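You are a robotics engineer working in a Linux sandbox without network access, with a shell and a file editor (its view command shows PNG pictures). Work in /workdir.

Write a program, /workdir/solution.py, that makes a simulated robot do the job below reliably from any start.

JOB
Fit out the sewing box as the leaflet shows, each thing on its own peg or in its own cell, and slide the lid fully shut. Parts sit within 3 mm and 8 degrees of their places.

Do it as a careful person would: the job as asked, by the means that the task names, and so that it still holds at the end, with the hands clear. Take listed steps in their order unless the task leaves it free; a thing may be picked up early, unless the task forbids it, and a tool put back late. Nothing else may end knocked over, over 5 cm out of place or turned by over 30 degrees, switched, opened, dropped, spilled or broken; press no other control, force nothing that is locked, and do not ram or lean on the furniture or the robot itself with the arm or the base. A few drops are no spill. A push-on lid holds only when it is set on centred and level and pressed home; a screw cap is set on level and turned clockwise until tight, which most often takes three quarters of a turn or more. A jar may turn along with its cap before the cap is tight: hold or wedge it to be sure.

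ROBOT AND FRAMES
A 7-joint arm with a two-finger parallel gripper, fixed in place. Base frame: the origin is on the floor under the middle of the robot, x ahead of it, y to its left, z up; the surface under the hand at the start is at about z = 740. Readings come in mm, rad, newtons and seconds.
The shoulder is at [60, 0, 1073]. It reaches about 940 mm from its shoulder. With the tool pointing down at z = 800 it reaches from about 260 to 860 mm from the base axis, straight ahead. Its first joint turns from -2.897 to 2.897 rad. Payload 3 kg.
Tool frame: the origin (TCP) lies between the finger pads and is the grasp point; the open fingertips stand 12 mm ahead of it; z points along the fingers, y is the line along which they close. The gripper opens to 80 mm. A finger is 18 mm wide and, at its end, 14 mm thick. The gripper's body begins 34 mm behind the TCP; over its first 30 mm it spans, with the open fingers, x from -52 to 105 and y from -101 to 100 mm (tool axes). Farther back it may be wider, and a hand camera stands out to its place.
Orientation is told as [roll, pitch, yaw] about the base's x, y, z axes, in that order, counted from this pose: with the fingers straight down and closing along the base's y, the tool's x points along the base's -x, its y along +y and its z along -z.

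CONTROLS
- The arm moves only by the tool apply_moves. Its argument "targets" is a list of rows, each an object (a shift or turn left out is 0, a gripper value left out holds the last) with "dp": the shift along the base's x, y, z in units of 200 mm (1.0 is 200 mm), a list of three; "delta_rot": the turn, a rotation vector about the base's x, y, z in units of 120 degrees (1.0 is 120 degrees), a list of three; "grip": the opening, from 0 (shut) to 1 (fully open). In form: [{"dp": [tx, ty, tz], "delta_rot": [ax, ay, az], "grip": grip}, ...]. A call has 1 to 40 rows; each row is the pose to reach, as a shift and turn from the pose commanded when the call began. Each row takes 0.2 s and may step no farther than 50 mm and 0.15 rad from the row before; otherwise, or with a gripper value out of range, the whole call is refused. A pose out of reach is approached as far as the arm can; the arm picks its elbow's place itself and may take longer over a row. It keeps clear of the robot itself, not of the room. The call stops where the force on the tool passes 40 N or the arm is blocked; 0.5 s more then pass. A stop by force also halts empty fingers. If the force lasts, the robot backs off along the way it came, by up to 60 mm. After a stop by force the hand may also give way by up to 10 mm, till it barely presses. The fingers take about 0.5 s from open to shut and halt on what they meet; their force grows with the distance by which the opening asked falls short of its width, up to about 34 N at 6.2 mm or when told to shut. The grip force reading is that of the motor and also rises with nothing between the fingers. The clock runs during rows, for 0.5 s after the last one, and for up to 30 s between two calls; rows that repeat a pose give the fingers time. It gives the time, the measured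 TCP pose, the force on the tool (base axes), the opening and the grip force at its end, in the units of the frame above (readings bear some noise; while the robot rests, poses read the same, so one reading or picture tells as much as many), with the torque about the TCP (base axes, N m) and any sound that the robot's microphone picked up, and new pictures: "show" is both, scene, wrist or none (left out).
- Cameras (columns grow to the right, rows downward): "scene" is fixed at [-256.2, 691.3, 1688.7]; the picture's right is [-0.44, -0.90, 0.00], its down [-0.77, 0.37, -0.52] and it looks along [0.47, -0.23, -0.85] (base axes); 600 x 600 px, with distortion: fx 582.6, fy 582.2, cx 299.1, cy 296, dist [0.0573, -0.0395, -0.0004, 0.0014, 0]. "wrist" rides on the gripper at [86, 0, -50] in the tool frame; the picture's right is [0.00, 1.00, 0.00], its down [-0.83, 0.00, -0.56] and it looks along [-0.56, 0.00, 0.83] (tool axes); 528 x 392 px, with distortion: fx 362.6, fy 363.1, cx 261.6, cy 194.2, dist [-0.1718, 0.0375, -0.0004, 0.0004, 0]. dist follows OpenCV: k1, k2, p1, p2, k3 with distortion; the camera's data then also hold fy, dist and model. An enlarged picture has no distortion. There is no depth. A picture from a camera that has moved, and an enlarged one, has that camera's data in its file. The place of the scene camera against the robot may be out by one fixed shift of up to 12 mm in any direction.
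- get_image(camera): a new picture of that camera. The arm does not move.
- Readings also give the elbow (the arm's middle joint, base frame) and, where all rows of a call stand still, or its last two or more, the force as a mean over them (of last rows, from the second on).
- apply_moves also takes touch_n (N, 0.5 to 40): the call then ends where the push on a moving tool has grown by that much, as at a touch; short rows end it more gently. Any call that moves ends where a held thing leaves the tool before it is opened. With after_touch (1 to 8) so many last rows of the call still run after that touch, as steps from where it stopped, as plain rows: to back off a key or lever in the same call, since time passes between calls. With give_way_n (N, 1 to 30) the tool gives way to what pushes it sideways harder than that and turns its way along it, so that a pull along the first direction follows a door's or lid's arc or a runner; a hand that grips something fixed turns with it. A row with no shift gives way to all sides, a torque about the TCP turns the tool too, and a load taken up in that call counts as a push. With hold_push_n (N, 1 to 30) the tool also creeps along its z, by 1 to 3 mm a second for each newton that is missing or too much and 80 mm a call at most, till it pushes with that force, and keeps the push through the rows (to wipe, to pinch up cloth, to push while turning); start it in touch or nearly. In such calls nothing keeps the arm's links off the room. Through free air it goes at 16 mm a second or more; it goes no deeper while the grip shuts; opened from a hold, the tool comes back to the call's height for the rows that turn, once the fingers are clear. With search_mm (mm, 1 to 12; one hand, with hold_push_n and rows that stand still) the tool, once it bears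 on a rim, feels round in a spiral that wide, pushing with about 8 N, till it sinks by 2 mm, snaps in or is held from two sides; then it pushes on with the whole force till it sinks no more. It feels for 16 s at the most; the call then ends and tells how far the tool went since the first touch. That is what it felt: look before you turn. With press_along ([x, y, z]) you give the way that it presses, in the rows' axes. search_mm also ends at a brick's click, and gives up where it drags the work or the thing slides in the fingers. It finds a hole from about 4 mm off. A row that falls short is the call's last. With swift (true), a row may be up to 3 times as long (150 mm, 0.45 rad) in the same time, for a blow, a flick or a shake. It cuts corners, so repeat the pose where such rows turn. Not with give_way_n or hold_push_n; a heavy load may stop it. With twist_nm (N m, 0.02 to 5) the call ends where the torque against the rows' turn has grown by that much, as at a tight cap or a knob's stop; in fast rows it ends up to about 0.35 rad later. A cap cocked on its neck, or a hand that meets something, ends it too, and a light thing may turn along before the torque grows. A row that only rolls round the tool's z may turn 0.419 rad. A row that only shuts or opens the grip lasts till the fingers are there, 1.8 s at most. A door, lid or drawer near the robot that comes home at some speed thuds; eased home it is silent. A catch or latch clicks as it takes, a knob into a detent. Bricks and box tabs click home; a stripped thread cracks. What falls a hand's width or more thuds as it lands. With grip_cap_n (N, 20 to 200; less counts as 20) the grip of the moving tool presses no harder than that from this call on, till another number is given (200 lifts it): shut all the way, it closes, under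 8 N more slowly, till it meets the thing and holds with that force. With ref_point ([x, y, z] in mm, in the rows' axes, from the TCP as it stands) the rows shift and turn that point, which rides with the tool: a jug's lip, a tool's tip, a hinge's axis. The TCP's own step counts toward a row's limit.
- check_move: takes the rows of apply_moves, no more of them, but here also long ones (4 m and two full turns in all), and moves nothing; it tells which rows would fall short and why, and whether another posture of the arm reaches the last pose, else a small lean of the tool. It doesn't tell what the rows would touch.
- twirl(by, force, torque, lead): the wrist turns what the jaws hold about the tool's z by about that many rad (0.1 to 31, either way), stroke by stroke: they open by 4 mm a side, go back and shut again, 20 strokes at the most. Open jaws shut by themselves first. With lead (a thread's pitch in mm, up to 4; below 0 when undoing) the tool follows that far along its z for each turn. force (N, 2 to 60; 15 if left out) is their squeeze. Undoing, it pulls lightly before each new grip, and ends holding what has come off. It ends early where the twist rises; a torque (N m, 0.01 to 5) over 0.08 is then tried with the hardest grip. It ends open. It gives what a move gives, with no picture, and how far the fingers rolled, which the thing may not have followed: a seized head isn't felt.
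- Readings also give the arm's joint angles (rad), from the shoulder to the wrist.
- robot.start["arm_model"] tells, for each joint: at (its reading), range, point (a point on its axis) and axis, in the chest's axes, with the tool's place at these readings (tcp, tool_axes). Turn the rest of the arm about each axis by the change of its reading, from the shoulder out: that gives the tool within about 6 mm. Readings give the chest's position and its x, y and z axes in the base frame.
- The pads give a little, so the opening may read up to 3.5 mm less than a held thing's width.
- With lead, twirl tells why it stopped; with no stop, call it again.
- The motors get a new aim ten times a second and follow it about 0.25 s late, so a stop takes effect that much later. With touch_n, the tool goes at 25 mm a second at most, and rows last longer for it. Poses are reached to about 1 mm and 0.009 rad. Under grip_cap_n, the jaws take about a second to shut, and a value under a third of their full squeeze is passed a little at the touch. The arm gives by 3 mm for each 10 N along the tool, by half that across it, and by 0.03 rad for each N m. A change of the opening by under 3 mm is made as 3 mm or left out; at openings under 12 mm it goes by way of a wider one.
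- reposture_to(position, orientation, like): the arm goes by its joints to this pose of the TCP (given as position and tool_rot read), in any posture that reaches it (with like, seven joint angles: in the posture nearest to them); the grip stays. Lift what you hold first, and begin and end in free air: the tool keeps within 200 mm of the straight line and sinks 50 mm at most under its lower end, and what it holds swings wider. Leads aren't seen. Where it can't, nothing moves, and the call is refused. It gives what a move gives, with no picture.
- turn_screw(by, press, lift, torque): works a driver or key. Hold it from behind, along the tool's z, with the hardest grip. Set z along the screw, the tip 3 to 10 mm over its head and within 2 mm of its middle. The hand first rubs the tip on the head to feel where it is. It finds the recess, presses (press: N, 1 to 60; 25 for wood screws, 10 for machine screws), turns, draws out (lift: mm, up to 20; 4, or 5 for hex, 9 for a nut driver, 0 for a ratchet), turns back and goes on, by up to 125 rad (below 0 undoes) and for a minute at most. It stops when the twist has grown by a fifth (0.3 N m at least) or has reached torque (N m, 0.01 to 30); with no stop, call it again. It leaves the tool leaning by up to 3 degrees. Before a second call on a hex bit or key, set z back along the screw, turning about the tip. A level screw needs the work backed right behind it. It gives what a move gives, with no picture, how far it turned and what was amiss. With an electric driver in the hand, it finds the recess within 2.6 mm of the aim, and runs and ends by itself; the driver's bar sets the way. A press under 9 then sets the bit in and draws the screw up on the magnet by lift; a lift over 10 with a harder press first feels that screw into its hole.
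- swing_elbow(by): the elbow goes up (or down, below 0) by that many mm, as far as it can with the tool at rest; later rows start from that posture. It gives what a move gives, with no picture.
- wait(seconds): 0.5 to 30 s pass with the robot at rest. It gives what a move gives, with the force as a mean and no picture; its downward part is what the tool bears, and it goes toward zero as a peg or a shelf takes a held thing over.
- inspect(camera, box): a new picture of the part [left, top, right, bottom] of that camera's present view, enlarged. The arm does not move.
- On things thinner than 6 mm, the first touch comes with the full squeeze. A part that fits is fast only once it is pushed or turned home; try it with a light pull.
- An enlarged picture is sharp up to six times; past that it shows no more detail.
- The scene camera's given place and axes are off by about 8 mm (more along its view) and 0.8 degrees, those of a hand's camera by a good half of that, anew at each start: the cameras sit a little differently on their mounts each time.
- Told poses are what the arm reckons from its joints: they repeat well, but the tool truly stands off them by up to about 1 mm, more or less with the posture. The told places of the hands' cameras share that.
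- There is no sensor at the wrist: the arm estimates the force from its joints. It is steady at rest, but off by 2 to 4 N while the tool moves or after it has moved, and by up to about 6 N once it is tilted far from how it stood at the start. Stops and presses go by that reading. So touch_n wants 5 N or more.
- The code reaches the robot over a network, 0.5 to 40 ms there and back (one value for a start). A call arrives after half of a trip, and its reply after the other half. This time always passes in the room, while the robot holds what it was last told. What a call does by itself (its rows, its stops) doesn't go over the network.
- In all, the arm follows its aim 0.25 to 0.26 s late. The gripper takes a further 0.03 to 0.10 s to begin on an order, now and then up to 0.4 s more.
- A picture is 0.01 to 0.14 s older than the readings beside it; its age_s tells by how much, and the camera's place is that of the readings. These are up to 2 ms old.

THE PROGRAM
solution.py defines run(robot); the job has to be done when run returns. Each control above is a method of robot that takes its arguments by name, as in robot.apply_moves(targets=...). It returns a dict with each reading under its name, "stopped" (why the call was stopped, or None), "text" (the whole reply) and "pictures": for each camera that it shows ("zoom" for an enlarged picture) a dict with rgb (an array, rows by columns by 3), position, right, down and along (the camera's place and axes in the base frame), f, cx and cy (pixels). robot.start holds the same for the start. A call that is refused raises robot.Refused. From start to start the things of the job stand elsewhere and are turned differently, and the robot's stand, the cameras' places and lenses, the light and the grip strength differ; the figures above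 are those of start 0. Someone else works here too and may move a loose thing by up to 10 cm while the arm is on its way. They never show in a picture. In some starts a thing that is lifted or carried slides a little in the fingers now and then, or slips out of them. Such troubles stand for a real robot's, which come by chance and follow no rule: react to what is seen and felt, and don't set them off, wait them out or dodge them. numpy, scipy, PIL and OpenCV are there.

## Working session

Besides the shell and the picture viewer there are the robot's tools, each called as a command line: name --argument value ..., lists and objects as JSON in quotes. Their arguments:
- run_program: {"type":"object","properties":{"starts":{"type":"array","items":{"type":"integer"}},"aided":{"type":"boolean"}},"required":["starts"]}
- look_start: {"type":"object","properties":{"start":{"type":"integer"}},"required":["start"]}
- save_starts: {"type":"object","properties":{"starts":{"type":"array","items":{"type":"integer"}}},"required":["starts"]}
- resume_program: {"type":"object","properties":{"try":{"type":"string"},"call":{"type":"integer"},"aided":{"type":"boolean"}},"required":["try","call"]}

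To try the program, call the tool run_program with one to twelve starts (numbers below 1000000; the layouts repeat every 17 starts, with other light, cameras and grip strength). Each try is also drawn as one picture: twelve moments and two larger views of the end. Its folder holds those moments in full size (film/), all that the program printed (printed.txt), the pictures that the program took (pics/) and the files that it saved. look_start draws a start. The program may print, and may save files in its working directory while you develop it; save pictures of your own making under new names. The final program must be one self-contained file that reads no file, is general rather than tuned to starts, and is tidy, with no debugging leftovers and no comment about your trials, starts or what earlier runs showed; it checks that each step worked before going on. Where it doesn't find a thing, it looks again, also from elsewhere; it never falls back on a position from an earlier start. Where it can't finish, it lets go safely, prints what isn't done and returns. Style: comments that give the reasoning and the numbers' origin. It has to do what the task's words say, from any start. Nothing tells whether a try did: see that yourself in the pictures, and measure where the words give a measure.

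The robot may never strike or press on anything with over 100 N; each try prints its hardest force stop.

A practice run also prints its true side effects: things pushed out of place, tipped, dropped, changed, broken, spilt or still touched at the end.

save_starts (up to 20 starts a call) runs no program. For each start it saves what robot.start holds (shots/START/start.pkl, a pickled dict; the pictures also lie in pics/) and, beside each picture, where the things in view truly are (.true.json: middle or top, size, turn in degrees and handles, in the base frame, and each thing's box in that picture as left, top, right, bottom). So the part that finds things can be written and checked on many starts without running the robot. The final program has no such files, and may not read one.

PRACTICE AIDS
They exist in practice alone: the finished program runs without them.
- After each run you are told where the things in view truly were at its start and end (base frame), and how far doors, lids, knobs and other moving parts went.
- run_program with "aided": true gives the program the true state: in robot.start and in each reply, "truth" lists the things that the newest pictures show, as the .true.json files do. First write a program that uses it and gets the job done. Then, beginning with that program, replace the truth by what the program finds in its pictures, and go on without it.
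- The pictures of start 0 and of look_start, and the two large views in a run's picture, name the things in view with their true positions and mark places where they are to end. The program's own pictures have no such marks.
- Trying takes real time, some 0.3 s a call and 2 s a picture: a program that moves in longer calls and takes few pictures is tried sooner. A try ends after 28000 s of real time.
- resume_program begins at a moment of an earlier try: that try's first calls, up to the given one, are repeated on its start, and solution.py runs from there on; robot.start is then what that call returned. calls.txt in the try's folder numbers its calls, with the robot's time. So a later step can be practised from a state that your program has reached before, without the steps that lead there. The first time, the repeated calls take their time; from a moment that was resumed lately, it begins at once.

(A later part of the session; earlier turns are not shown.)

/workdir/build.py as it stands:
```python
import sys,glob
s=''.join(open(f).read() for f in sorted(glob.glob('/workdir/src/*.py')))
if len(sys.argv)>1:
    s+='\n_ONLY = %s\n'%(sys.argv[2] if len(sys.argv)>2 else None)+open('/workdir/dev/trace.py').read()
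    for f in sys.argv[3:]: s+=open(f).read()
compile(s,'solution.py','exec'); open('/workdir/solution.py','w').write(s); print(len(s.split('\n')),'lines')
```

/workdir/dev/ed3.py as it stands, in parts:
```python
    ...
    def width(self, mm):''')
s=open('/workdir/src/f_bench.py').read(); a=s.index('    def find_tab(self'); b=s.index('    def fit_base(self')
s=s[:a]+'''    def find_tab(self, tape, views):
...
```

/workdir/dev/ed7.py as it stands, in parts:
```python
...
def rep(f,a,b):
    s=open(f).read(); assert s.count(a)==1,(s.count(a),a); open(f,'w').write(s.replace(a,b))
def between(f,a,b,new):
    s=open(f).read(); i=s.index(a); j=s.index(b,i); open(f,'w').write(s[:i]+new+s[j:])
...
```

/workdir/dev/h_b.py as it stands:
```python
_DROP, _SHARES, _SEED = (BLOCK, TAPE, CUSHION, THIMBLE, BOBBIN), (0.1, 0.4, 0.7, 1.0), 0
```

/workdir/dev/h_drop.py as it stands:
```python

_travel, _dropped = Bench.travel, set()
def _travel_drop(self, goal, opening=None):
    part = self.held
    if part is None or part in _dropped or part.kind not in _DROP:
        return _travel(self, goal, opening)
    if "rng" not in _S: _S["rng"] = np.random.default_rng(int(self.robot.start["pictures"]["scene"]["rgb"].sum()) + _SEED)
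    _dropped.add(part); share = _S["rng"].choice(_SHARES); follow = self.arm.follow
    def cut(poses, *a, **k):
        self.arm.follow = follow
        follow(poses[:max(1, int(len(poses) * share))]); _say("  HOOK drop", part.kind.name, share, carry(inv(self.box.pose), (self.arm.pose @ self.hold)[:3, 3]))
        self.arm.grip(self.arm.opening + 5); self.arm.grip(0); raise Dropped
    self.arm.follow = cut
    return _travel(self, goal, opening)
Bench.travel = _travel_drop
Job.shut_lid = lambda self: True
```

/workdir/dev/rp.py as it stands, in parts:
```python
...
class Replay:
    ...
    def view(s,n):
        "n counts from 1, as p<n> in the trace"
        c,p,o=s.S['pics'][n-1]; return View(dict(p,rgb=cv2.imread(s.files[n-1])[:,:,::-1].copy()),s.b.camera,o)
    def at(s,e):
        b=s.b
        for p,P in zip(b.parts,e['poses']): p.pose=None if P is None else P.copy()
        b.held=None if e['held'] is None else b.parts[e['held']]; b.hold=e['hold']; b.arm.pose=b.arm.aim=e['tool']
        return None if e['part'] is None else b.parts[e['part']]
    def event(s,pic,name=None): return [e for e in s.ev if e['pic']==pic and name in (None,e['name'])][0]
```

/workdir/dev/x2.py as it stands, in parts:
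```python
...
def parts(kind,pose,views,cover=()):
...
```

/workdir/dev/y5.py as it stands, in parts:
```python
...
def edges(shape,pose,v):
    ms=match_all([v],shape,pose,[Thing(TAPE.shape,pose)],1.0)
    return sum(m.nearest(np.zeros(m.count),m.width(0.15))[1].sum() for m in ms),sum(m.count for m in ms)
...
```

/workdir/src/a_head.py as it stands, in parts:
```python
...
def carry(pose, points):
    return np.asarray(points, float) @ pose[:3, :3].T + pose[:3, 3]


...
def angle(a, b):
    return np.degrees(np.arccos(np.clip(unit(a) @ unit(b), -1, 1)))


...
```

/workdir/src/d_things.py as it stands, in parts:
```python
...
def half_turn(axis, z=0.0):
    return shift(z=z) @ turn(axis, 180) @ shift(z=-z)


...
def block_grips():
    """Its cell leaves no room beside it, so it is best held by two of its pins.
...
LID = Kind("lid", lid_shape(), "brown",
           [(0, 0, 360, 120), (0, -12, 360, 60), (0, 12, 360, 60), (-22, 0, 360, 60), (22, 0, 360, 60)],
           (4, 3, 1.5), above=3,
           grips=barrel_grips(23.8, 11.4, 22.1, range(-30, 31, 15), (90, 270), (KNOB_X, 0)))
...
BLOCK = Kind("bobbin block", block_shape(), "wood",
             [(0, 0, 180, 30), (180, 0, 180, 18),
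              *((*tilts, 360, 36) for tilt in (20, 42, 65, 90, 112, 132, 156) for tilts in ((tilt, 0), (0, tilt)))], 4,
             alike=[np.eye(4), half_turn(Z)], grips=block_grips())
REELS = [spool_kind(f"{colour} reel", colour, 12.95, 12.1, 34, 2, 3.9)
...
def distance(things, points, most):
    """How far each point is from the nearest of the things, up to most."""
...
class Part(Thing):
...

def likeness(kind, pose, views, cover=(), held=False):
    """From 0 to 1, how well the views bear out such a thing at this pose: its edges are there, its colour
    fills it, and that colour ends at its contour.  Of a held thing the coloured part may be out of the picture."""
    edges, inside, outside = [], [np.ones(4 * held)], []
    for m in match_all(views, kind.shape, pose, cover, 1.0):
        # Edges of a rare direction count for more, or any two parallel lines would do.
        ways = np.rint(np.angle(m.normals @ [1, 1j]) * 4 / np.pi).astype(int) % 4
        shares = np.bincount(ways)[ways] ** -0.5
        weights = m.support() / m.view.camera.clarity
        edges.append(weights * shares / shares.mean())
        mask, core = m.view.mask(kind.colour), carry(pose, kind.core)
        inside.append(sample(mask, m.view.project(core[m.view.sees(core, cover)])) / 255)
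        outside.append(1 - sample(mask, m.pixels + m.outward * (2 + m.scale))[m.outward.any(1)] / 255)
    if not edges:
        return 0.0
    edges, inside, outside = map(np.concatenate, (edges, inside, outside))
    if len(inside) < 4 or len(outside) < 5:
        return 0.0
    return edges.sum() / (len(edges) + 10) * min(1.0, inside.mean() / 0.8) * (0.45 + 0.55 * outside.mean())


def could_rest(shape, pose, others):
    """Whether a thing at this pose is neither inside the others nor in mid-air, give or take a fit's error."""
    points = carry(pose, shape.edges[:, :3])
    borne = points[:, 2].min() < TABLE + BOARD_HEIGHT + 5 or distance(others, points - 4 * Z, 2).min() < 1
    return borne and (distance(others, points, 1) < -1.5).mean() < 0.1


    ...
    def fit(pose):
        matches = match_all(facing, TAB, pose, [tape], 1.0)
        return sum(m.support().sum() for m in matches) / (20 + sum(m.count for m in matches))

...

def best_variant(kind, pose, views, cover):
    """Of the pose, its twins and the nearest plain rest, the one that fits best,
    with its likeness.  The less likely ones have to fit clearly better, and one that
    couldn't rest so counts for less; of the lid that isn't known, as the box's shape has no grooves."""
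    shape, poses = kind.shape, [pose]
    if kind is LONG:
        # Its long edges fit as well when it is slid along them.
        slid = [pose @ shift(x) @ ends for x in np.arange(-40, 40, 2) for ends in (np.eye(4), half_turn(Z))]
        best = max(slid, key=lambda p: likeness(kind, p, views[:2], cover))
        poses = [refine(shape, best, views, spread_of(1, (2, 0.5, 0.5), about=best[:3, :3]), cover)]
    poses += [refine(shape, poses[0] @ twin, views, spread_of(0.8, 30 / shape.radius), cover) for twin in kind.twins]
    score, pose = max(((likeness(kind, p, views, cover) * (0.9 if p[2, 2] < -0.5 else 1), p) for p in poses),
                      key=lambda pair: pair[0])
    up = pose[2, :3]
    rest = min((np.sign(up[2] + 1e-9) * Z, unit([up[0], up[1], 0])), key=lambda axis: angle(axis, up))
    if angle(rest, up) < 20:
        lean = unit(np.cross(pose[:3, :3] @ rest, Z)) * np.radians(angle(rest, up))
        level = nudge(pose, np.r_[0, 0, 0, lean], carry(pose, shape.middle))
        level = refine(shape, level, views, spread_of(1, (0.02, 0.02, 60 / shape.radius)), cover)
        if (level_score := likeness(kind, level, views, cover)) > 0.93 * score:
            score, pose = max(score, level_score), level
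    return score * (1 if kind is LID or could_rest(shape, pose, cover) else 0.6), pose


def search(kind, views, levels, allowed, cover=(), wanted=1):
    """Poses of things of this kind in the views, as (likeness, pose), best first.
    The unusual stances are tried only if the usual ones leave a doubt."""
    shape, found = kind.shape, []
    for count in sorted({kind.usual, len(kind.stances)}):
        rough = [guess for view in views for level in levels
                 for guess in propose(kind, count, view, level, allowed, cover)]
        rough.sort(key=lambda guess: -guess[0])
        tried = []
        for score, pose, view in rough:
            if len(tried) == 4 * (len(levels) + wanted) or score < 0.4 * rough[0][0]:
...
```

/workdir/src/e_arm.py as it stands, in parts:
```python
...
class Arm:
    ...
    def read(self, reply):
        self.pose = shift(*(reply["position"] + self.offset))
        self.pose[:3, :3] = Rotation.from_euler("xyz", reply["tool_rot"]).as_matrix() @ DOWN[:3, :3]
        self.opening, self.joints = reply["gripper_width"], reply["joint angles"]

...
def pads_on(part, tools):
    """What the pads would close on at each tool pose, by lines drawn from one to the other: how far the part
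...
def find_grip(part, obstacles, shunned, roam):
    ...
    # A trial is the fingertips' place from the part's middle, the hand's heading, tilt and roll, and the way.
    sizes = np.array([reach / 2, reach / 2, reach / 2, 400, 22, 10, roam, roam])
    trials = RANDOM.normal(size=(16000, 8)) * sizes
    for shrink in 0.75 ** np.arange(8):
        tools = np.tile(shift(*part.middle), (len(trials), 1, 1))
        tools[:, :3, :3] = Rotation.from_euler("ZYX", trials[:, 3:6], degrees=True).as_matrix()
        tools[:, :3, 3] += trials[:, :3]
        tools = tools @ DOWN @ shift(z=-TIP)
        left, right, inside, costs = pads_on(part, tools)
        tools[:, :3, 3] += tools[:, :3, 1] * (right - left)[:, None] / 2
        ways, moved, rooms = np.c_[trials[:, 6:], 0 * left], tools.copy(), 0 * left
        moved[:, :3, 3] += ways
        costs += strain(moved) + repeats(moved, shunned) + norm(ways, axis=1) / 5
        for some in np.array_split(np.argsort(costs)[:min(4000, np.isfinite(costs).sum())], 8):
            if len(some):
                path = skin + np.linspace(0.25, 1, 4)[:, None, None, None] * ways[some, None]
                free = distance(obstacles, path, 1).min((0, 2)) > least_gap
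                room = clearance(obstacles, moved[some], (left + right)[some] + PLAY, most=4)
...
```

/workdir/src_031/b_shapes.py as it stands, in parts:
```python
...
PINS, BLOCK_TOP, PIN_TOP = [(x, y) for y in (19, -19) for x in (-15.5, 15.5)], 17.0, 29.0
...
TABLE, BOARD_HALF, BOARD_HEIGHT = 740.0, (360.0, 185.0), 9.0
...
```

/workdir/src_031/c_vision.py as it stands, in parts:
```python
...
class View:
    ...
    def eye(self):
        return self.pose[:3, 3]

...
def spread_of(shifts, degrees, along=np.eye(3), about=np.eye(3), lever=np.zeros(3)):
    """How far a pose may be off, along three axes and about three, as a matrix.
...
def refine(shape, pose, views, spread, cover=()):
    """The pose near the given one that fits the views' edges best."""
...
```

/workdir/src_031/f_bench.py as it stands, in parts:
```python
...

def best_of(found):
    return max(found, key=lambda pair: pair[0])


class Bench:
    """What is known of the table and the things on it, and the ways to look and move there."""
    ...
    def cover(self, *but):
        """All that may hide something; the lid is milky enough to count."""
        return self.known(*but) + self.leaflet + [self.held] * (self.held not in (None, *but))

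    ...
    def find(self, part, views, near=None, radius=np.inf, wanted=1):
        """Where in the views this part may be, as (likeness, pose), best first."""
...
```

```bash
cd /workdir && grep -n "" runs/033_start41/trace.txt | sed -n '/p70\]/,/p83\]/p' | sed 's/stopped in row \([0-9]*\): the force.*lies on the r/touch \1/; s/  */ /g' | cut -c1-210; grep -n "" runs/033_start49/trace.txt | sed -n '/p88\]/,/p100\]/p' | sed 's/  */ /g' | cut -c1-200; sed -n '/def spans/,/def hides/p' src/b_shapes.py
```

```text
57:[380s p70] grasp True opening 23.9
58:[383s p70] HOOK drop purple reel 0.45 [169.7 -66. 71.7]
59:[385s p70] DROPPED off home [ 127.2 -109.3 65.8] force [0.9, -1.0, -0.8] q [-4 16 25]
60:[397s p74] locate purple reel fit0.00 find0.53 fit0.59 [169.2 -66. 17.5] tilt 0 yaw 15 | est-true [-0.2 -0.8 0.1] tilt 0 yaw 159.0
61:[397s p74] plan final=True cost 3.8 grip 0.4 w 25.9 rooms [10. 8.6] (tilt 15 spin 109 r 684) (tilt 15 spin -39 r 796)
62:[407s p75] grasp True opening 24.6
63:[414s p76] hold 0.47 moved [ 0.1 -0.2 -0.8] turned [ 0.3 -0.5 -0.1] w 24.6 | est-true [ 3.5 -0.2 -0.7] tilt 1 yaw 20.0
64:[418s p76] STOP touch 15 [851.7, 78.2, 818.9] [0.3, -0.5, 1.2] 24.6 []
65:[420s p77] hold 0.48 moved [ 0.1 -0. -0. ] turned [ 0.1 -0.1 -0. ] w 24.6 | est-true [ 3.1 -0.6 -1.3] tilt 1 yaw 20.0
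66:[424s p77] STOP touch 17 [851.9, 78.0, 818.7] [1.9, -3.2, -0.7] 24.6 []
67:[426s p78] hold 0.48 moved [ 0. 0. -0.] turned [ 0. -0. -0.] w 24.6 | est-true [ 4.1 -1.1 -1.1] tilt 1 yaw 20.0
68:[431s p78] STOP touch 17 [851.9, 79.2, 819.2] [1.4, -1.8, 0.8] 24.5 []
69:[432s p79] hold 0.47 moved [ 0. -0. 0.] turned [ 0. -0. -0.] w 24.5 | est-true [ 3.8 -0.8 -1.5] tilt 1 yaw 20.0
70:[437s p79] STOP touch 17 [851.7, 77.1, 818.8] [1.0, -0.9, 1.2] 24.5 []
71:[439s p80] hold 0.47 moved [ 0. -0. -0.] turned [ 0. -0. -0.] w 24.5 | est-true [ 3.4 -0.6 -1. ] tilt 1 yaw 20.0
72:[444s p80] let go off home [ 0.5 1.6 16.3] force [2.6, -2.4, 1.7] q [-8 13 37]
73:[453s p82] seat purple reel fit0.68 s0.68 HOME err 0.5 mm 0.1 deg [ 0.4 0.3 -0.2] | est-true [ 0.5 -0.2 -0. ] tilt 0 yaw 20.0
74:[462s p84] locate thimble fit0.55 find0.55 [157.2 56.5 1.9] tilt 0 yaw 0 | est-true [ 0.1 -0.5 -0.2] tilt 0 yaw 130.0
75:[462s p84] plan final=False cost 16.6 grip 2.8 w 16.5 rooms [ 2.8 10. ] (tilt 11 spin -27 r 802) (tilt 7 spin -39 r 590)
76:[471s p85] grasp True opening 14.1
77:[476s p86] hold 0.47 moved [ 0.1 -0.4 0.4] turned [ 0.4 -0. -0. ] w 14.0 | est-true [ 0.9 -0.4 -0.6] tilt 5 yaw 111.0
78:[480s p86] let go off home [ 106.4 -199.3 -21.4] force [-2.1, -1.1, 2.9] q [-8 17 18]
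79:[487s p88] locate thimble fit0.62 [ 190.8 -156.2 10. ] tilt 0 yaw -0 | est-true [ 0.8 0. -0.5] tilt 0 yaw 111.0
80:[487s p88] plan final=True cost 11.9 grip 1.4 w 16.5 rooms [5.3 1.6] (tilt 30 spin -24 r 596) (tilt 30 spin 84 r 790)
81:[496s p89] grasp True opening 14.7
82:[502s p90] hold 0.48 moved [-0.4 0.2 0.5] turned [0. 0.1 0. ] w 14.7 | est-true [-0.2 -1.2 -0.1] tilt 0 yaw -132.0
83:[507s p90] let go off home [-0.2 -0.1 8.1] force [0.2, 0.3, -0.5] q [ -2 -38 37]
84:[517s p92] seat thimble fit0.36 find0.10 s0.35 HOME err 0.9 mm 0.0 deg [-0.3 -0.8 -0.5] | est-true [ 0.3 -0.4 0.1] tilt 0 yaw -132.0
85:[530s p94] locate bobbin block fit0.51 find0.51 [-217. -322.5 13.8] tilt 0 yaw 166 | est-true [ 0.2 -0.4 0.5] tilt 0 yaw -14.0
86:[530s p94] plan final=True cost 11.1 grip 1.9 w 36.2 rooms [10. 4.9] (tilt 0 spin -7 r 555) (tilt 0 spin -58 r 719)
87:[539s p95] grasp True opening 34.4
88:[544s p96] hold 0.37 moved [ 0.3 -0.2 -0.6] turned [-0. -0.2 0. ] w 34.4 | est-true [ 2.2 -0.3 -0.4] tilt 0 yaw -93.0
89:[550s p96] let go off home [ 0.1 0.1 16.5] force [0.5, -0.8, 0.3] q [-10 11 48]
90:[560s p98] seat bobbin block fit0.29 find0.29,0.28,0.23 s0.29 HOME err 1.0 mm 0.1 deg [-0.5 -0.7 -0.5] | est-true [ 0.7 -0.4 0.3] tilt 0 yaw -93.0
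91:[577s p100] locate bobbin fit0.74 [ 237.4 -231. 6.7] tilt 0 yaw -0 | est-true [ 0.4 -0.2 -0.1] tilt 0 yaw -87.0
92:[577s p100] plan final=True cost 15.8 grip 4.9 w 20.2 rooms [6.7 1.2] (tilt 15 spin 102 r 523) (tilt 15 spin -14 r 757)
93:[589s p101] grasp True opening 19.0
94:[595s p101] HOOK drop bobbin 1.0 [-16.5 -9.7 71.9]
95:[597s p101] DROPPED off home [-0.2 -0.5 49.3] force [0.3, -1.3, -0.4] q [ 6 7 35]
96:[605s p103] seat bobbin fit0.57 find0.57 s0.56 HOME err 0.7 mm 0.0 deg [-0.2 0.1 0.7] | est-true [ 0.6 -0.7 -0.8] tilt 0 yaw -178.0
97:[614s p105] locate bobbin fit0.74 [ 231.8 -292.1 6.4] tilt 0 yaw -0 | est-true [ 0.5 -0.2 -0. ] tilt 0 yaw -137.0
98:[614s p105] plan final=True cost 15.6 grip 4.9 w 20.2 rooms [6.8 1.2] (tilt 15 spin 56 r 458) (tilt 15 spin 78 r 751)
99:[624s p106] grasp True opening 18.9
100:[628s p106] HOOK drop bobbin 0.65 [ 104.8 -127.3 72.3]
101:[630s p106] DROPPED off home [ 90.2 -118.2 50. ] force [-0.6, -1.1, -1.1] q [ -8 -17 32]
102:[642s p110] locate bobbin fit0.00 find0.78 fit0.65 [ 104.3 -127.4 6.1] tilt 0 yaw 120 | est-true [ 0.3 -0.3 -0.4] tilt 0 yaw -111.0
103:[642s p110] plan final=True cost 15.7 grip 4.9 w 20.2 rooms [6.4 1.2] (tilt 15 spin -2 r 620) (tilt 15 spin -102 r 751)
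104:[653s p111] grasp True opening 17.8
105:[658s p112] hold 0.46 moved [ 0. -0. 0.5] turned [-0.1 0. 0. ] w 17.8 | est-true [ 0.5 -1.5 -0.5] tilt 1 yaw 155.0
106:[663s p112] let go off home [ 0.3 -0.1 10. ] force [0.3, 0.3, 0.0] q [-33 22 41]
107:[675s p114] seat bobbin fit0.62 s0.61 HOME err 0.8 mm 0.0 deg [0.4 0.1 0.7] | est-true [-0.1 -0.1 -1.1] tilt 0 yaw 155.0
108:[684s p116] locate bobbin fit0.63 [ 144.2 -335.7 1.7] tilt 37 yaw -90 | est-true [ 1.1 -0.1 -0.8] tilt 37 yaw 37.0
109:[684s p116] plan final=False cost 8.4 grip 2.8 w 20.2 rooms [3.5 7.1] (tilt 7 spin -43 r 409) (tilt 15 spin -107 r 543)
110:[696s p117] grasp True opening 18.1
111:[700s p117] HOOK drop bobbin 0.65 [ 228.3 -242.4 41.8]
112:[702s p117] DROPPED off home [ 243.5 -196.1 18.6] force [0.6, -1.3, -0.2] q [-17 32 33]
113:[714s p121] locate bobbin fit0.00 find0.77 fit0.75 [ 252.2 -219.4 6.8] tilt 0 yaw -60 | est-true [ 0.1 -0.6 -0.2] tilt 180 yaw 106.0
114:[714s p121] plan final=True cost 17.4 grip 4.9 w 20.2 rooms [8.9 1.4] (tilt 0 spin 43 r 534) (tilt 0 spin -45 r 722)
115:[724s p122] grasp True opening 18.3
116:[729s p123] hold 0.24 moved [-0. 0.2 0.2] turned [-0.1 -0.4 -0. ] w 18.3 | est-true [ 2. -0.6 -0.7] tilt 179 yaw 43.0
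117:[734s p123] let go off home [ 0.3 -0.1 10.3] force [0.0, -1.1, 0.7] q [-10 11 48]
118:[743s p125] seat bobbin fit0.64 s0.63 HOME err 0.8 mm 0.0 deg [ 0.1 -0.3 0.8] | est-true [ 0.3 -1. -0.3] tilt 180 yaw 45.0
119:[752s p127] locate bobbin fit0.57 find0.50 [ 353.9 -243.5 1.8] tilt 36 yaw 180 | est-true [1. 0.1 0.3] tilt 36 yaw -156.0
120:[752s p127] plan final=True cost 22.8 grip 4.9 w 20.2 rooms [7.6 1.8] (tilt 36 spin -110 r 541) (tilt 0 spin -72 r 715)
121:[765s p128] grasp True opening 17.9
122:[768s p128] HOOK drop bobbin 0.45 [ 230.1 -173.6 73.6]
123:[770s p128] DROPPED off home [ 217.5 -126.8 51.4] force [0.2, -3.6, 0.2] q [-12 38 51]
124:[783s p132] locate bobbin fit0.00 find0.80 fit0.73 [ 199. -172.8 6. ] tilt 0 yaw -60 | est-true [ 0.6 -0.4 -0.4] tilt 180 yaw 114.0
125:[783s p132] plan final=True cost 20.6 grip 4.9 w 20.2 rooms [8.8 1.8] (tilt 0 spin 7 r 575) (tilt 0 spin -72 r 715)
126:[794s p133] grasp True opening 17.8
127:[800s p134] hold 0.29 moved [ 0.1 -0. 0.6] turned [ 0. -0.3 0. ] w 17.8 | est-true [ 1.3 -1.5 -0.7] tilt 179 yaw 51.0
128:[806s p134] let go off home [-0.1 -0.2 11.2] force [-0.4, -1.0, 0.2] q [-11 12 47]
129:[815s p136] track box True 0.62 [814.5 121.4 748.8] -93.3
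130:[815s p136] seat bobbin fit0.59 find0.60 s0.58 HOME err 0.9 mm 0.0 deg [0. 0.2 0.9] | est-true [-0.2 -0.8 -0.1] tilt 180 yaw 50.0
131:[826s p139] recheck ['0.5', '1.0', '0.6', '0.6', '0.5', '0.5', '0.5', '0.9', '1.0', '0.7', '0.8', '0.7', '0.7']
132:[858s p139] end cpu 139s mem 408 MB
77:[530s p88] seat thimble fit0.36 find0.19,0.09 s0.35 HOME err 0.8 mm 0.1 deg [-0.4 0.5 -0.6] | est-true [ 0.1 -0.4 -1.3] tilt 0 yaw -108.0
78:[542s p90] locate bobbin block fit0.57 find0.57 [-193.3 -241.2 14.7] tilt 0 yaw 133 | est-true [ 0.1 -0.8 -0.7] tilt 0 yaw -47.0
79:[542s p90] plan final=True cost 10.9 grip 1.9 w 36.2 rooms [10. 5.3] (tilt 0 spin -37 r 445) (tilt 0 spin -50 r 586)
80:[553s p91] grasp True opening 35.3
81:[556s p91] STOP stopped in row 8: the held thing left the tool; the commanded pose is now the measured one [525.0, 161.3, 854.5] [-1.4, 0.8, -0.9] 0.0 []
82:[556s p91] DROPPED off home [-103.4 -116.6 66.2] force [-1.4, 0.8, -0.9] q [-16 8 28]
83:[574s p95] locate bobbin block fit0.01 find0.34,0.20 fit0.50 [-141.4 -159.5 10.2] tilt 167 yaw 106 | est-true [ 0.1 -3.3 -13.4] tilt 13 yaw -74.0
84:[574s p95] plan final=True cost inf grip 3.3 w 36.2 rooms [0. 0.] (tilt 145 spin 167 r 446) (tilt 30 spin 130 r 592)
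85:[574s p95] search roam 0 cost 1.6 w 66.0 least 26.4 way [0. 0. 0.] (tilt 3 spin 37 r 474)
86:[609s p96] grasp True opening 65.3
87:[618s p97] hold 0.51 moved [ 0.4 -0.9 -0.1] turned [ 0. 0.2 -0.3] w 65.3 | est-true [ 0.2 0.4 -13.6] tilt 12 yaw 106.0
88:[622s p97] let go off home [225.8 -17.6 0.8] force [-0.6, -0.9, 0.6] q [-43 49 38]
89:[630s p99] locate bobbin block fit0.11 find0.55 [222.5 -46.1 15.4] tilt 0 yaw 105 | est-true [ 0.2 -0.7 -0.9] tilt 0 yaw 105.0
90:[630s p99] plan final=True cost 10.9 grip 1.9 w 36.2 rooms [9.5 5.3] (tilt 0 spin -14 r 590) (tilt 0 spin -50 r 586)
91:[640s p100] grasp True opening 35.3
    def spans(self, points, ways, skin):
        """Where each line enters and leaves each solid, shrunk by skin."""
        low, high = self.solids[:, :3] + skin, self.solids[:, 3:6] - skin
        ways = np.where(abs(ways) < 1e-6, 1e-6, ways)
        enter, leave = -np.inf, np.inf
        for i in range(3):
            a = (low[:, i] - points[:, i, None]) / ways[:, i, None]
            b = (high[:, i] - points[:, i, None]) / ways[:, i, None]
            enter, leave = np.maximum(enter, np.minimum(a, b)), np.minimum(leave, np.maximum(a, b))
        turned = self.solids[:, 6] > 0
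        if turned.any():
            off = points[:, None, :2] - (low + high)[turned, :2] / 2
            a = (ways[:, :2] ** 2).sum(1)[:, None]
            b = (off * ways[:, None, :2]).sum(2)
            c = (off ** 2).sum(2) - ((high - low)[turned, 0] / 2) ** 2
            root = np.sqrt(np.maximum(b * b - a * c, 0))
            enter[:, turned] = np.maximum(enter[:, turned], (-b - root) / a)
            leave[:, turned] = np.minimum(leave[:, turned], (-b + root) / a)
        return enter, leave

    def hides(self, points, eye, skin=0.15):
```

```bash
cd /workdir/dev && cat > ed8.py <<'EOF'
exec(open('ed7.py').read().split('rep(D,')[0])
rep(D,'''             alike=[np.eye(4), half_turn(Z)], grips=block_grips())''','''             [half_turn(X, BLOCK_TOP / 2)], [np.eye(4), half_turn(Z)], grips=block_grips())''')
rep(D,'''    """Whether a thing at this pose is neither inside the others nor in mid-air, give or take a fit's error."""
    points = carry(pose, shape.edges[:, :3])
    borne = points[:, 2].min() < TABLE + BOARD_HEIGHT + 5 or distance(others, points - 4 * Z, 2).min() < 1
    return borne and (distance(others, points, 1) < -1.5).mean() < 0.1
''','''    """Whether a thing at this pose is neither in the table or the others nor in mid-air, give or take a fit's error."""
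    points = carry(pose, shape.edges[:, :3])
    foot = points[:, 2].min() - TABLE
    borne = foot < BOARD_HEIGHT + 5 or distance(others, points - 4 * Z, 2).min() < 1
    return borne and foot > -8 and (distance(others, points, 1) < -1.5).mean() < 0.1
''')
rep(E,'''        left, right, inside, costs = pads_on(part, tools)
''','''        left, right, inside, costs = np.hstack([pads_on(part, some) for some in np.array_split(tools, 8)])
''')
EOF
python3 ed8.py; cat > t1.py <<'EOF'
from rp import *
R=Replay('033_start49'); e=R.event(95,'locate'); part=R.at(e); b=R.b
vs=[R.view(94),R.view(95)]
s,p=b.fit(part,vs); print(s,angle(p[:3,2],Z),carry(p,part.shape.middle),[t['centre'] for t in e['truth'] if 'block' in t['name']])
print([(round(s,2),round(angle(p[:3,2],Z))) for s,p in b.find(part,[R.view(92),R.view(93)],part.middle)])
for d in sorted(glob.glob('/workdir/runs/031_*'))+sorted(glob.glob('/workdir/runs/033_*')):
    R=Replay(d.split('/')[-1]); b=R.b; o=[]
    for e in R.ev:
        if e['name'] in('seat','locate') and e['part'] is not None and b.parts[e['part']].kind is BLOCK:
            part=R.at(e); vs=[R.view(e['pic']-1),R.view(e['pic'])]; s,p=b.fit(part,vs); cover=b.cover(part)
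            tw=refine(part.shape,p@BLOCK.twins[0],vs,spread_of(0.8,30/part.shape.radius),cover)
            o.append(f"{e['name'][0]} {s:.2f}/{likeness(BLOCK,tw,vs,cover):.2f} t{angle(p[:3,2],Z):.0f}")
    print(d[-11:],o)
EOF
OMP_NUM_THREADS=1 timeout 500 python3 t1.py
```

```text
0.5362768428305047 12.717695019101068 [491.82 194.46 769.4 ] [[492.0, 195.0, 771.0]]
[(np.float64(0.58), 13)]
031_start65 ['l 0.48/0.49 t0', 'l 0.52/0.55 t0', 's 0.41/0.33 t180', 's 0.16/0.26 t0']
031_start66 ['l 0.55/0.51 t0', 's 0.45/0.40 t180', 's 0.32/0.26 t0']
031_start67 ['l 0.56/0.53 t0', 's 0.29/0.32 t0', 's 0.31/0.29 t180', 's 0.26/0.24 t0']
031_start68 ['l 0.44/0.45 t0', 's 0.46/0.34 t180', 's 0.19/0.31 t0']
031_start69 ['l 0.66/0.65 t0', 's 0.45/0.34 t180', 's 0.45/0.35 t180', 's 0.14/0.23 t0']
031_start70 ['l 0.51/0.52 t0', 's 0.41/0.31 t180', 's 0.19/0.31 t0']
031_start71 ['l 0.53/0.52 t0', 's 0.43/0.33 t180', 'l 0.32/0.28 t180', 's 0.18/0.33 t2']
031_start72 ['l 0.59/0.56 t0', 's 0.47/0.39 t180', 's 0.34/0.32 t3']
031_start73 ['l 0.54/0.54 t0', 's 0.42/0.38 t180', 's 0.29/0.26 t0']
031_start74 ['l 0.52/0.51 t0', 's 0.43/0.35 t180', 's 0.16/0.25 t0']
031_start75 ['l 0.58/0.62 t0', 's 0.29/0.32 t0', 's 0.27/0.28 t180']
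031_start76 ['l 0.56/0.56 t0', 's 0.41/0.35 t180', 's 0.42/0.37 t0']
033_start34 ['l 0.54/0.56 t0', 's 0.40/0.33 t180', 's 0.28/0.25 t0']
033_start36 ['l 0.56/0.57 t0', 's 0.42/0.35 t180', 's 0.28/0.23 t0']
033_start41 ['l 0.51/0.48 t0', 's 0.36/0.29 t180', 's 0.34/0.28 t0']
033_start49 ['l 0.57/0.54 t0', 'l 0.54/0.55 t13', 'l 0.55/0.54 t0', 's 0.41/0.44 t0', 's 0.29/0.27 t1']
```

```bash
cd /workdir/dev && cat > ed8.py <<'EOF'
exec(open('ed7.py').read().split('rep(D,')[0])
between(D,"def best_variant(","    shape, poses = kind.shape",'''def best_variant(kind, pose, views, cover):
    """Of the pose, its twins and the nearest plain rest, the one that fits best,
    with its likeness.  The less likely ones have to fit clearly better, and one that
    couldn't rest so counts for less; of the lid that isn't known, as the box's shape has no grooves."""
    def rate(pose):
        odds = (0.9 if pose[2, 2] < -0.5 else 1) * (1 if kind is LID or could_rest(shape, pose, cover) else 0.6)
        return odds * likeness(kind, pose, views, cover), pose

''')
between(D,"    poses += [refine(shape, poses[0] @ twin","    up = pose[2, :3]",'''    # The block's pins hardly show against it: upright it would fit the better for being thought upside down.
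    twins = () if kind is BLOCK and pose[2, 2] > 0 else kind.twins
    poses += [refine(shape, poses[0] @ twin, views, spread_of(0.8, 30 / shape.radius), cover) for twin in twins]
    score, pose = best_of(map(rate, poses))
''')
between(D,"        level = refine(shape, level, views","\n\ndef search(",'''        level_score, level = rate(refine(shape, level, views, spread_of(1, (0.02, 0.02, 60 / shape.radius)), cover))
        if level_score > 0.93 * score:
            return max(score, level_score), level
    return score, pose
''')
F='/workdir/src/f_bench.py'
rep(F,'''def best_of(found):
    return max(found, key=lambda pair: pair[0])


''','')
rep(D,'''def likeness(kind,''','''def best_of(found):
    return max(found, key=lambda pair: pair[0])


def likeness(kind,''')
rep(D,'''"""Whether a thing at this pose is neither in the table or the others nor in mid-air, give or take a fit's error."""''','''"""Whether a thing so posed is neither in the table or the others nor in mid-air, give or take a fit's error."""''')
EOF
python3 ed8.py; OMP_NUM_THREADS=1 timeout 500 python3 t1.py; ls; sed -n '/def best_variant/,/^def search/p' ../src/d_things.py
```

```text
0.5362768428305047 12.717695019101068 [491.82 194.46 769.4 ] [[492.0, 195.0, 771.0]]
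[(np.float64(0.58), 13)]
031_start65 ['l 0.48/0.49 t0', 'l 0.52/0.55 t0', 's 0.34/0.41 t0', 's 0.16/0.26 t0']
031_start66 ['l 0.55/0.51 t0', 's 0.40/0.45 t0', 's 0.32/0.26 t0']
031_start67 ['l 0.56/0.53 t0', 's 0.29/0.32 t0', 's 0.29/0.33 t0', 's 0.26/0.24 t0']
031_start68 ['l 0.44/0.45 t0', 's 0.34/0.48 t0', 's 0.19/0.31 t0']
031_start69 ['l 0.66/0.65 t0', 's 0.34/0.45 t0', 's 0.35/0.45 t0', 's 0.14/0.23 t0']
031_start70 ['l 0.51/0.52 t0', 's 0.31/0.42 t0', 's 0.19/0.31 t0']
031_start71 ['l 0.53/0.52 t0', 's 0.33/0.42 t0', 'l 0.29/0.33 t0', 's 0.18/0.33 t2']
031_start72 ['l 0.59/0.56 t0', 's 0.39/0.47 t0', 's 0.34/0.32 t3']
031_start73 ['l 0.54/0.54 t0', 's 0.37/0.43 t0', 's 0.29/0.26 t0']
031_start74 ['l 0.52/0.51 t0', 's 0.35/0.43 t0', 's 0.16/0.25 t0']
031_start75 ['l 0.58/0.62 t0', 's 0.29/0.32 t0', 's 0.27/0.28 t0']
031_start76 ['l 0.56/0.56 t0', 's 0.35/0.42 t0', 's 0.42/0.37 t0']
033_start34 ['l 0.54/0.56 t0', 's 0.33/0.40 t0', 's 0.28/0.25 t0']
033_start36 ['l 0.56/0.57 t0', 's 0.35/0.42 t0', 's 0.28/0.23 t0']
033_start41 ['l 0.51/0.48 t0', 's 0.29/0.36 t0', 's 0.34/0.28 t0']
033_start49 ['l 0.57/0.54 t0', 'l 0.54/0.55 t13', 'l 0.55/0.54 t0', 's 0.41/0.44 t0', 's 0.29/0.27 t1']
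cal.pkl
cal15.pkl
chk.py
dr.py
e1.py
e2.py
e3.py
e4.py
e5.py
ed1.py
ed2.py
ed3.py
ed4.py
ed5.py
ed6.py
ed7.py
ed8.py
fin.py
h_a.py
h_b.py
h_c.py
h_drag.py
h_drop.py
hl.py
leaf.pkl
lib.py
lost.py
mv.py
o1.txt
o2.txt
p1.py
p2.py
p3.py
poses0.pkl
poses1.pkl
poses10.pkl
poses11.pkl
poses12.pkl
poses13.pkl
poses14.pkl
poses15.pkl
poses16.pkl
poses2.pkl
poses3.pkl
poses4.pkl
poses5.pkl
poses6.pkl
poses7.pkl
poses8.pkl
poses9.pkl
post.py
prof.out
rp.py
sl.py
sm.py
sub.py
t1.py
t2.py
t3.py
t4.py
t5.py
t6.py
t7.py
t8.py
t9.py
tb.py
trace.py
u1.py
u2.py
u3.py
u4.py
u5.py
u6.py
u7.py
u8.py
u9.py
v1.py
v2.py
v3.py
v4.py
v5.py
w1.py
w2.py
w3.py
w4.py
x1.py
x10.py
x11.py
x12.py
x13.py
x14.py
x15.py
x16.py
x2.py
x3.pkl
x3.py
x4.py
x5.py
x6.py
x7.py
x8.py
x9.py
y1.py
y2.py
y3.py
y4.py
y5.py
y6.py
y7.py
z1.py
z2.py
z3.py
z4.py
z5.py
z6.py
def best_variant(kind, pose, views, cover):
    """Of the pose, its twins and the nearest plain rest, the one that fits best,
    with its likeness.  The less likely ones have to fit clearly better, and one that
    couldn't rest so counts for less; of the lid that isn't known, as the box's shape has no grooves."""
    def rate(pose):
        odds = (0.9 if pose[2, 2] < -0.5 else 1) * (1 if kind is LID or could_rest(shape, pose, cover) else 0.6)
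        return odds * likeness(kind, pose, views, cover), pose

    shape, poses = kind.shape, [pose]
    if kind is LONG:
        # Its long edges fit as well when it is slid along them.
        slid = [pose @ shift(x) @ ends for x in np.arange(-40, 40, 2) for ends in (np.eye(4), half_turn(Z))]
        best = max(slid, key=lambda p: likeness(kind, p, views[:2], cover))
        poses = [refine(shape, best, views, spread_of(1, (2, 0.5, 0.5), about=best[:3, :3]), cover)]
    # The block's pins hardly show against it: upright it would fit the better for being thought upside down.
    twins = () if kind is BLOCK and pose[2, 2] > 0 else kind.twins
    poses += [refine(shape, poses[0] @ twin, views, spread_of(0.8, 30 / shape.radius), cover) for twin in twins]
    score, pose = best_of(map(rate, poses))
    up = pose[2, :3]
    rest = min((np.sign(up[2] + 1e-9) * Z, unit([up[0], up[1], 0])), key=lambda axis: angle(axis, up))
    if angle(rest, up) < 20:
        lean = unit(np.cross(pose[:3, :3] @ rest, Z)) * np.radians(angle(rest, up))
        level = nudge(pose, np.r_[0, 0, 0, lean], carry(pose, shape.middle))
        level_score, level = rate(refine(shape, level, views, spread_of(1, (0.02, 0.02, 60 / shape.radius)), cover))
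        if level_score > 0.93 * score:
            return max(score, level_score), level
    return score, pose


def search(kind, views, levels, allowed, cover=(), wanted=1):
```

```bash
cd /workdir/dev && cat > ed8.py <<'EOF'
exec(open('ed7.py').read().split('rep(D,')[0])
rep(D,"foot > -8","foot > -5")
rep(D,'''        odds = (0.9 if pose[2, 2] < -0.5 else 1) * (1 if kind is LID or could_rest(shape, pose, cover) else 0.6)
        return odds * likeness(kind, pose, views, cover), pose
''','''        odds = 1 if pose[2, 2] > -0.5 else 0.75 if kind is BLOCK else 0.9
        odds *= 1 if kind is LID or could_rest(shape, pose, cover) else 0.6
        return odds * likeness(kind, pose, views, cover), pose
''')
EOF
python3 ed8.py; cd ..; grep -h "stock box" runs/03[13]*/trace.txt | cut -c1-50 | awk '{print $7}' | tr '\n' ' '; cat dev/h_a.py; python3 build.py dev None dev/h_drop.py dev/h_b.py
```

```text
748.4] 748.1] 749.1] 748.7] 748.1] 747.7] 747.7] 749. 748.8] 748.4] 747.4] 748. 748.1] 748.5] 748.2] 747.3] _DROP, _SHARES, _SEED = (LONG, SHORT), (0.1, 0.4, 0.7, 1.0), 0
2569 lines
```

run_program --starts '[35,38,43,50]' --aided true

```text
start 35: the program ran to its end; ended at 973 s after 500 calls; force stops 0; side effects: none; picture: runs/034_start35/film.png
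truly, at the start (base frame, mm): walnut sewing box middle [390.0, 460.0, 778.0], turned -45.0 degrees; long divider middle [152.0, 644.0, 772.0], turned 45.0 degrees; short divider middle [186.0, 610.0, 772.0], turned 45.0 degrees; short divider middle [221.0, 575.0, 772.0], turned 45.0 degrees; pink silk reel middle [667.0, 254.0, 766.0], turned -7.0 degrees; orange silk reel middle [661.0, 353.0, 752.0], turned 123.0 degrees; green silk reel middle [796.0, 370.0, 757.0], turned -94.0 degrees; purple silk reel middle [503.0, 504.0, 757.0], turned -151.0 degrees; brass thimble middle [518.0, 311.0, 759.0], turned 33.0 degrees; bobbin block middle [146.0, 499.0, 763.0], turned 142.0 degrees; cream bobbin middle [327.0, 182.0, 755.0], turned -158.0 degrees; cream bobbin middle [235.0, 214.0, 746.0], turned -59.0 degrees; cream bobbin middle [454.0, 198.0, 755.0], turned 127.0 degrees; cream bobbin middle [447.0, 18.0, 755.0], turned -136.0 degrees; red pincushion middle [22.0, 598.0, 767.0], turned -75.0 degrees; round tape measure middle [471.0, 132.0, 758.0], turned 53.0 degrees
truly, at the end (base frame, mm): walnut sewing box middle [389.0, 460.0, 778.0], turned -45.0 degrees; long divider middle [398.0, 469.0, 771.0], turned -45.0 degrees; short divider middle [396.0, 415.0, 771.0], turned 46.0 degrees; short divider middle [343.0, 467.0, 771.0], turned 46.0 degrees; pink silk reel middle [360.0, 550.0, 771.0], turned 113.0 degrees; orange silk reel middle [389.0, 520.0, 771.0], turned -176.0 degrees; green silk reel middle [419.0, 490.0, 771.0], turned 176.0 degrees; purple silk reel middle [449.0, 461.0, 771.0], turned -166.0 degrees; brass thimble middle [479.0, 432.0, 780.0], turned -71.0 degrees; bobbin block middle [369.0, 439.0, 768.0], turned -46.0 degrees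; cream bobbin middle [394.0, 441.0, 778.0], turned 56.0 degrees; cream bobbin middle [366.0, 415.0, 778.0], turned -173.0 degrees; cream bobbin middle [372.0, 464.0, 778.0], turned 70.0 degrees; cream bobbin middle [344.0, 437.0, 778.0], turned -57.0 degrees; red pincushion middle [316.0, 493.0, 772.0], turned -140.0 degrees; round tape measure middle [423.0, 388.0, 763.0], turned -45.0 degrees
Done: all parts are in place and the lid is shut.

start 38: the program ran to its end; ended at 1065 s after 520 calls; force stops 0; side effects: none; picture: runs/034_start38/film.png
truly, at the start (base frame, mm): walnut sewing box middle [460.0, 460.0, 778.0], turned -45.0 degrees; long divider middle [223.0, 644.0, 772.0], turned 45.0 degrees; short divider middle [257.0, 610.0, 772.0], turned 45.0 degrees; short divider middle [292.0, 575.0, 772.0], turned 45.0 degrees; pink silk reel middle [586.0, 340.0, 766.0], turned 42.0 degrees; orange silk reel middle [666.0, 410.0, 757.0], turned -121.0 degrees; green silk reel middle [757.0, 330.0, 757.0], turned -98.0 degrees; purple silk reel middle [834.0, 349.0, 757.0], turned 65.0 degrees; brass thimble middle [750.0, 271.0, 759.0], turned -30.0 degrees; bobbin block middle [201.0, 486.0, 763.0], turned -92.0 degrees; cream bobbin middle [503.0, 289.0, 755.0], turned -111.0 degrees; cream bobbin middle [421.0, 170.0, 755.0], turned -162.0 degrees; cream bobbin middle [564.0, 103.0, 755.0], turned -159.0 degrees; cream bobbin middle [503.0, 19.0, 749.0], turned -51.0 degrees; red pincushion middle [84.0, 668.0, 758.0], turned -58.0 degrees; round tape measure middle [512.0, 137.0, 758.0], turned -109.0 degrees
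truly, at the end (base frame, mm): walnut sewing box middle [460.0, 460.0, 778.0], turned -45.0 degrees; long divider middle [469.0, 469.0, 771.0], turned -45.0 degrees; short divider middle [415.0, 467.0, 771.0], turned 45.0 degrees; short divider middle [468.0, 415.0, 771.0], turned 45.0 degrees; pink silk reel middle [431.0, 550.0, 771.0], turned 162.0 degrees; orange silk reel middle [461.0, 520.0, 771.0], turned 119.0 degrees; green silk reel middle [490.0, 491.0, 771.0], turned -68.0 degrees; purple silk reel middle [520.0, 461.0, 771.0], turned 5.0 degrees; brass thimble middle [550.0, 431.0, 780.0], turned -90.0 degrees; bobbin block middle [440.0, 440.0, 768.0], turned 134.0 degrees; cream bobbin middle [465.0, 443.0, 778.0], turned 113.0 degrees; cream bobbin middle [416.0, 438.0, 778.0], turned 125.0 degrees; cream bobbin middle [443.0, 465.0, 778.0], turned 47.0 degrees; cream bobbin middle [437.0, 416.0, 778.0], turned -121.0 degrees; red pincushion middle [388.0, 494.0, 772.0], turned 77.0 degrees; round tape measure middle [493.0, 388.0, 763.0], turned -44.0 degrees
Done: all parts are in place and the lid is shut.

start 43: the program ran to its end; ended at 1061 s after 565 calls; force stops 0; side effects: none; picture: runs/034_start43/film.png
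truly, at the start (base frame, mm): walnut sewing box middle [460.0, 531.0, 778.0], turned -45.0 degrees; long divider middle [157.0, 780.0, 757.0], turned -123.0 degrees; short divider middle [257.0, 681.0, 772.0], turned 45.0 degrees; short divider middle [292.0, 646.0, 772.0], turned 45.0 degrees; pink silk reel middle [754.0, 344.0, 766.0], turned 14.0 degrees; orange silk reel middle [561.0, 368.0, 766.0], turned -146.0 degrees; green silk reel middle [780.0, 412.0, 757.0], turned -48.0 degrees; purple silk reel middle [731.0, 439.0, 757.0], turned 109.0 degrees; brass thimble middle [612.0, 419.0, 759.0], turned -15.0 degrees; bobbin block middle [220.0, 535.0, 763.0], turned -29.0 degrees; cream bobbin middle [462.0, 240.0, 755.0], turned -38.0 degrees; cream bobbin middle [429.0, 162.0, 746.0], turned 28.0 degrees; cream bobbin middle [536.0, 331.0, 755.0], turned 81.0 degrees; cream bobbin middle [530.0, 75.0, 746.0], turned 162.0 degrees; red pincushion middle [-3.0, 688.0, 758.0], turned -54.0 degrees; round tape measure middle [384.0, 227.0, 758.0], turned 133.0 degrees
truly, at the end (base frame, mm): walnut sewing box middle [459.0, 530.0, 778.0], turned -45.0 degrees; long divider middle [468.0, 539.0, 771.0], turned -45.0 degrees; short divider middle [414.0, 537.0, 771.0], turned 46.0 degrees; short divider middle [466.0, 484.0, 771.0], turned 45.0 degrees; pink silk reel middle [430.0, 619.0, 771.0], turned 134.0 degrees; orange silk reel middle [460.0, 591.0, 771.0], turned 125.0 degrees; green silk reel middle [490.0, 561.0, 771.0], turned -3.0 degrees; purple silk reel middle [520.0, 531.0, 771.0], turned 139.0 degrees; brass thimble middle [549.0, 502.0, 780.0], turned 2.0 degrees; bobbin block middle [440.0, 510.0, 768.0], turned -44.0 degrees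; cream bobbin middle [464.0, 513.0, 778.0], turned 11.0 degrees; cream bobbin middle [416.0, 507.0, 778.0], turned -15.0 degrees; cream bobbin middle [442.0, 534.0, 778.0], turned -155.0 degrees; cream bobbin middle [438.0, 485.0, 778.0], turned 97.0 degrees; red pincushion middle [388.0, 563.0, 772.0], turned 89.0 degrees; round tape measure middle [494.0, 458.0, 763.0], turned -44.0 degrees
Done: all parts are in place and the lid is shut.

start 50: the program ran to its end; ended at 1162 s after 605 calls; force stops 0; side effects: none; picture: runs/034_start50/film.png
truly, at the start (base frame, mm): walnut sewing box middle [528.0, 588.0, 778.0], turned -59.0 degrees; long divider middle [258.0, 750.0, 772.0], turned 45.0 degrees; short divider middle [292.0, 716.0, 772.0], turned 45.0 degrees; short divider middle [327.0, 681.0, 772.0], turned 45.0 degrees; pink silk reel middle [718.0, 521.0, 757.0], turned 114.0 degrees; orange silk reel middle [762.0, 476.0, 752.0], turned -45.0 degrees; green silk reel middle [642.0, 468.0, 766.0], turned -168.0 degrees; purple silk reel middle [788.0, 451.0, 752.0], turned 138.0 degrees; brass thimble middle [798.0, 365.0, 759.0], turned -85.0 degrees; bobbin block middle [245.0, 568.0, 763.0], turned 153.0 degrees; cream bobbin middle [466.0, 271.0, 755.0], turned -33.0 degrees; cream bobbin middle [561.0, 233.0, 755.0], turned 166.0 degrees; cream bobbin middle [415.0, 242.0, 749.0], turned 129.0 degrees; cream bobbin middle [503.0, 288.0, 755.0], turned -38.0 degrees; red pincushion middle [87.0, 801.0, 758.0], turned 142.0 degrees; round tape measure middle [588.0, 144.0, 757.0], turned -166.0 degrees
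truly, at the end (base frame, mm): walnut sewing box middle [528.0, 589.0, 778.0], turned -59.0 degrees; long divider middle [538.0, 596.0, 771.0], turned -59.0 degrees; short divider middle [485.0, 607.0, 771.0], turned 31.0 degrees; short divider middle [524.0, 543.0, 771.0], turned 31.0 degrees; pink silk reel middle [521.0, 683.0, 771.0], turned 160.0 degrees; orange silk reel middle [543.0, 647.0, 771.0], turned -110.0 degrees; green silk reel middle [564.0, 611.0, 771.0], turned 150.0 degrees; purple silk reel middle [586.0, 576.0, 771.0], turned -10.0 degrees; brass thimble middle [608.0, 540.0, 780.0], turned -88.0 degrees; bobbin block middle [504.0, 575.0, 768.0], turned 122.0 degrees; cream bobbin middle [528.0, 572.0, 778.0], turned 17.0 degrees; cream bobbin middle [479.0, 578.0, 778.0], turned -54.0 degrees; cream bobbin middle [496.0, 552.0, 778.0], turned 40.0 degrees; cream bobbin middle [512.0, 598.0, 778.0], turned 176.0 degrees; red pincushion middle [466.0, 638.0, 772.0], turned -147.0 degrees; round tape measure middle [543.0, 510.0, 763.0], turned -58.0 degrees
Done: all parts are in place and the lid is shut.
```

```bash
cd /workdir && python3 dev/dr.py '034_*' | sed 's/ Lbob\[[^ ]* [^ ]* [^ ]*\] 0\/[-0-9]* c[0-9.]* G+ HOME/ ok/'; grep -h "end cpu" runs/034_*/trace.txt; grep -c "search roam" runs/034_*/trace.txt
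```

```text
== 034_start35
p70 thi Lthi[197.2 -16.5 10.9] 0/105 c11.7 G+ HOME
p81 bob Lbob[-147.5 -107.8 16.5] 3/78 c11.0 G+ HOME
p92 bob ok
p104 bob HOME
p109 bob ok
p120 bob ok
p136 tap HOME
p143 pin HOME
== 034_start38
p67 thi Lthi[339.5 70.9 10.7] 0/15 c11.8 G+ HOME
p78 bob ok
p87 bob Lbob[93.9 -0.5 11.8] 0/45 cinf S0:inf S15:11.6 D+ Lbob[82.3 -14. 11.3] 0/45 cinf S0:8.6 G+ ok
p104 bob HOME
p109 bob ok
p123 bob Lbob[-134. -180.5 6.] 180/150 c12.0 G+ HOME
p135 tap HOME
p140 pin Lpin[-414.5 -118.7 8.1] 0/70 c19.1 G+ HOME
== 034_start43
p78 bob HOME
p83 bob ok
p94 bob not Lbob[-0.8 -0.3 -1.] 18/35 c22.2 G+ HOME
p107 bob Lbob[237.5 -282.8 -2.8] 0/45 c13.9 G+ ok
p122 bob ok
p135 tap Ltap[163.7 -259.2 9.1] 0/1 c1.7 G+ Ltap[224.7 -133.3 9.7] 0/30 c19.3 G+ HOME
p154 pin Lpin[-205.1 -93.7 17.3] 0/-180 c19.1 G+ HOME
== 034_start50
p77 thi Lthi[276.7 97.8 10.4] 0/-180 c11.7 G+ HOME
p88 bob ok
p99 bob not Lbob[0.3 -1.3 0.6] 35/-123 c25.7 G+ HOME
p112 bob ok
p123 bob Lbob[85.7 -116. 10.1] 87/42 c3.6 G+ Lbob[297.3 -165. 9.6] 90/-93 c11.7 G+ ok
p142 bob Lbob[246.7 -230.6 9.9] 87/138 c8.8 G+ ok
p158 tap Ltap[299.8 -130.9 9.] 0/-0 c19.0 G+ HOME
p170 pin HOME
[972s p148] end cpu 207s mem 288 MB
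[1065s p151] end cpu 313s mem 341 MB
[1061s p165] end cpu 232s mem 335 MB
[1162s p175] end cpu 257s mem 370 MB
runs/034_start35/trace.txt:1
runs/034_start38/trace.txt:3
runs/034_start43/trace.txt:1
runs/034_start50/trace.txt:1
```

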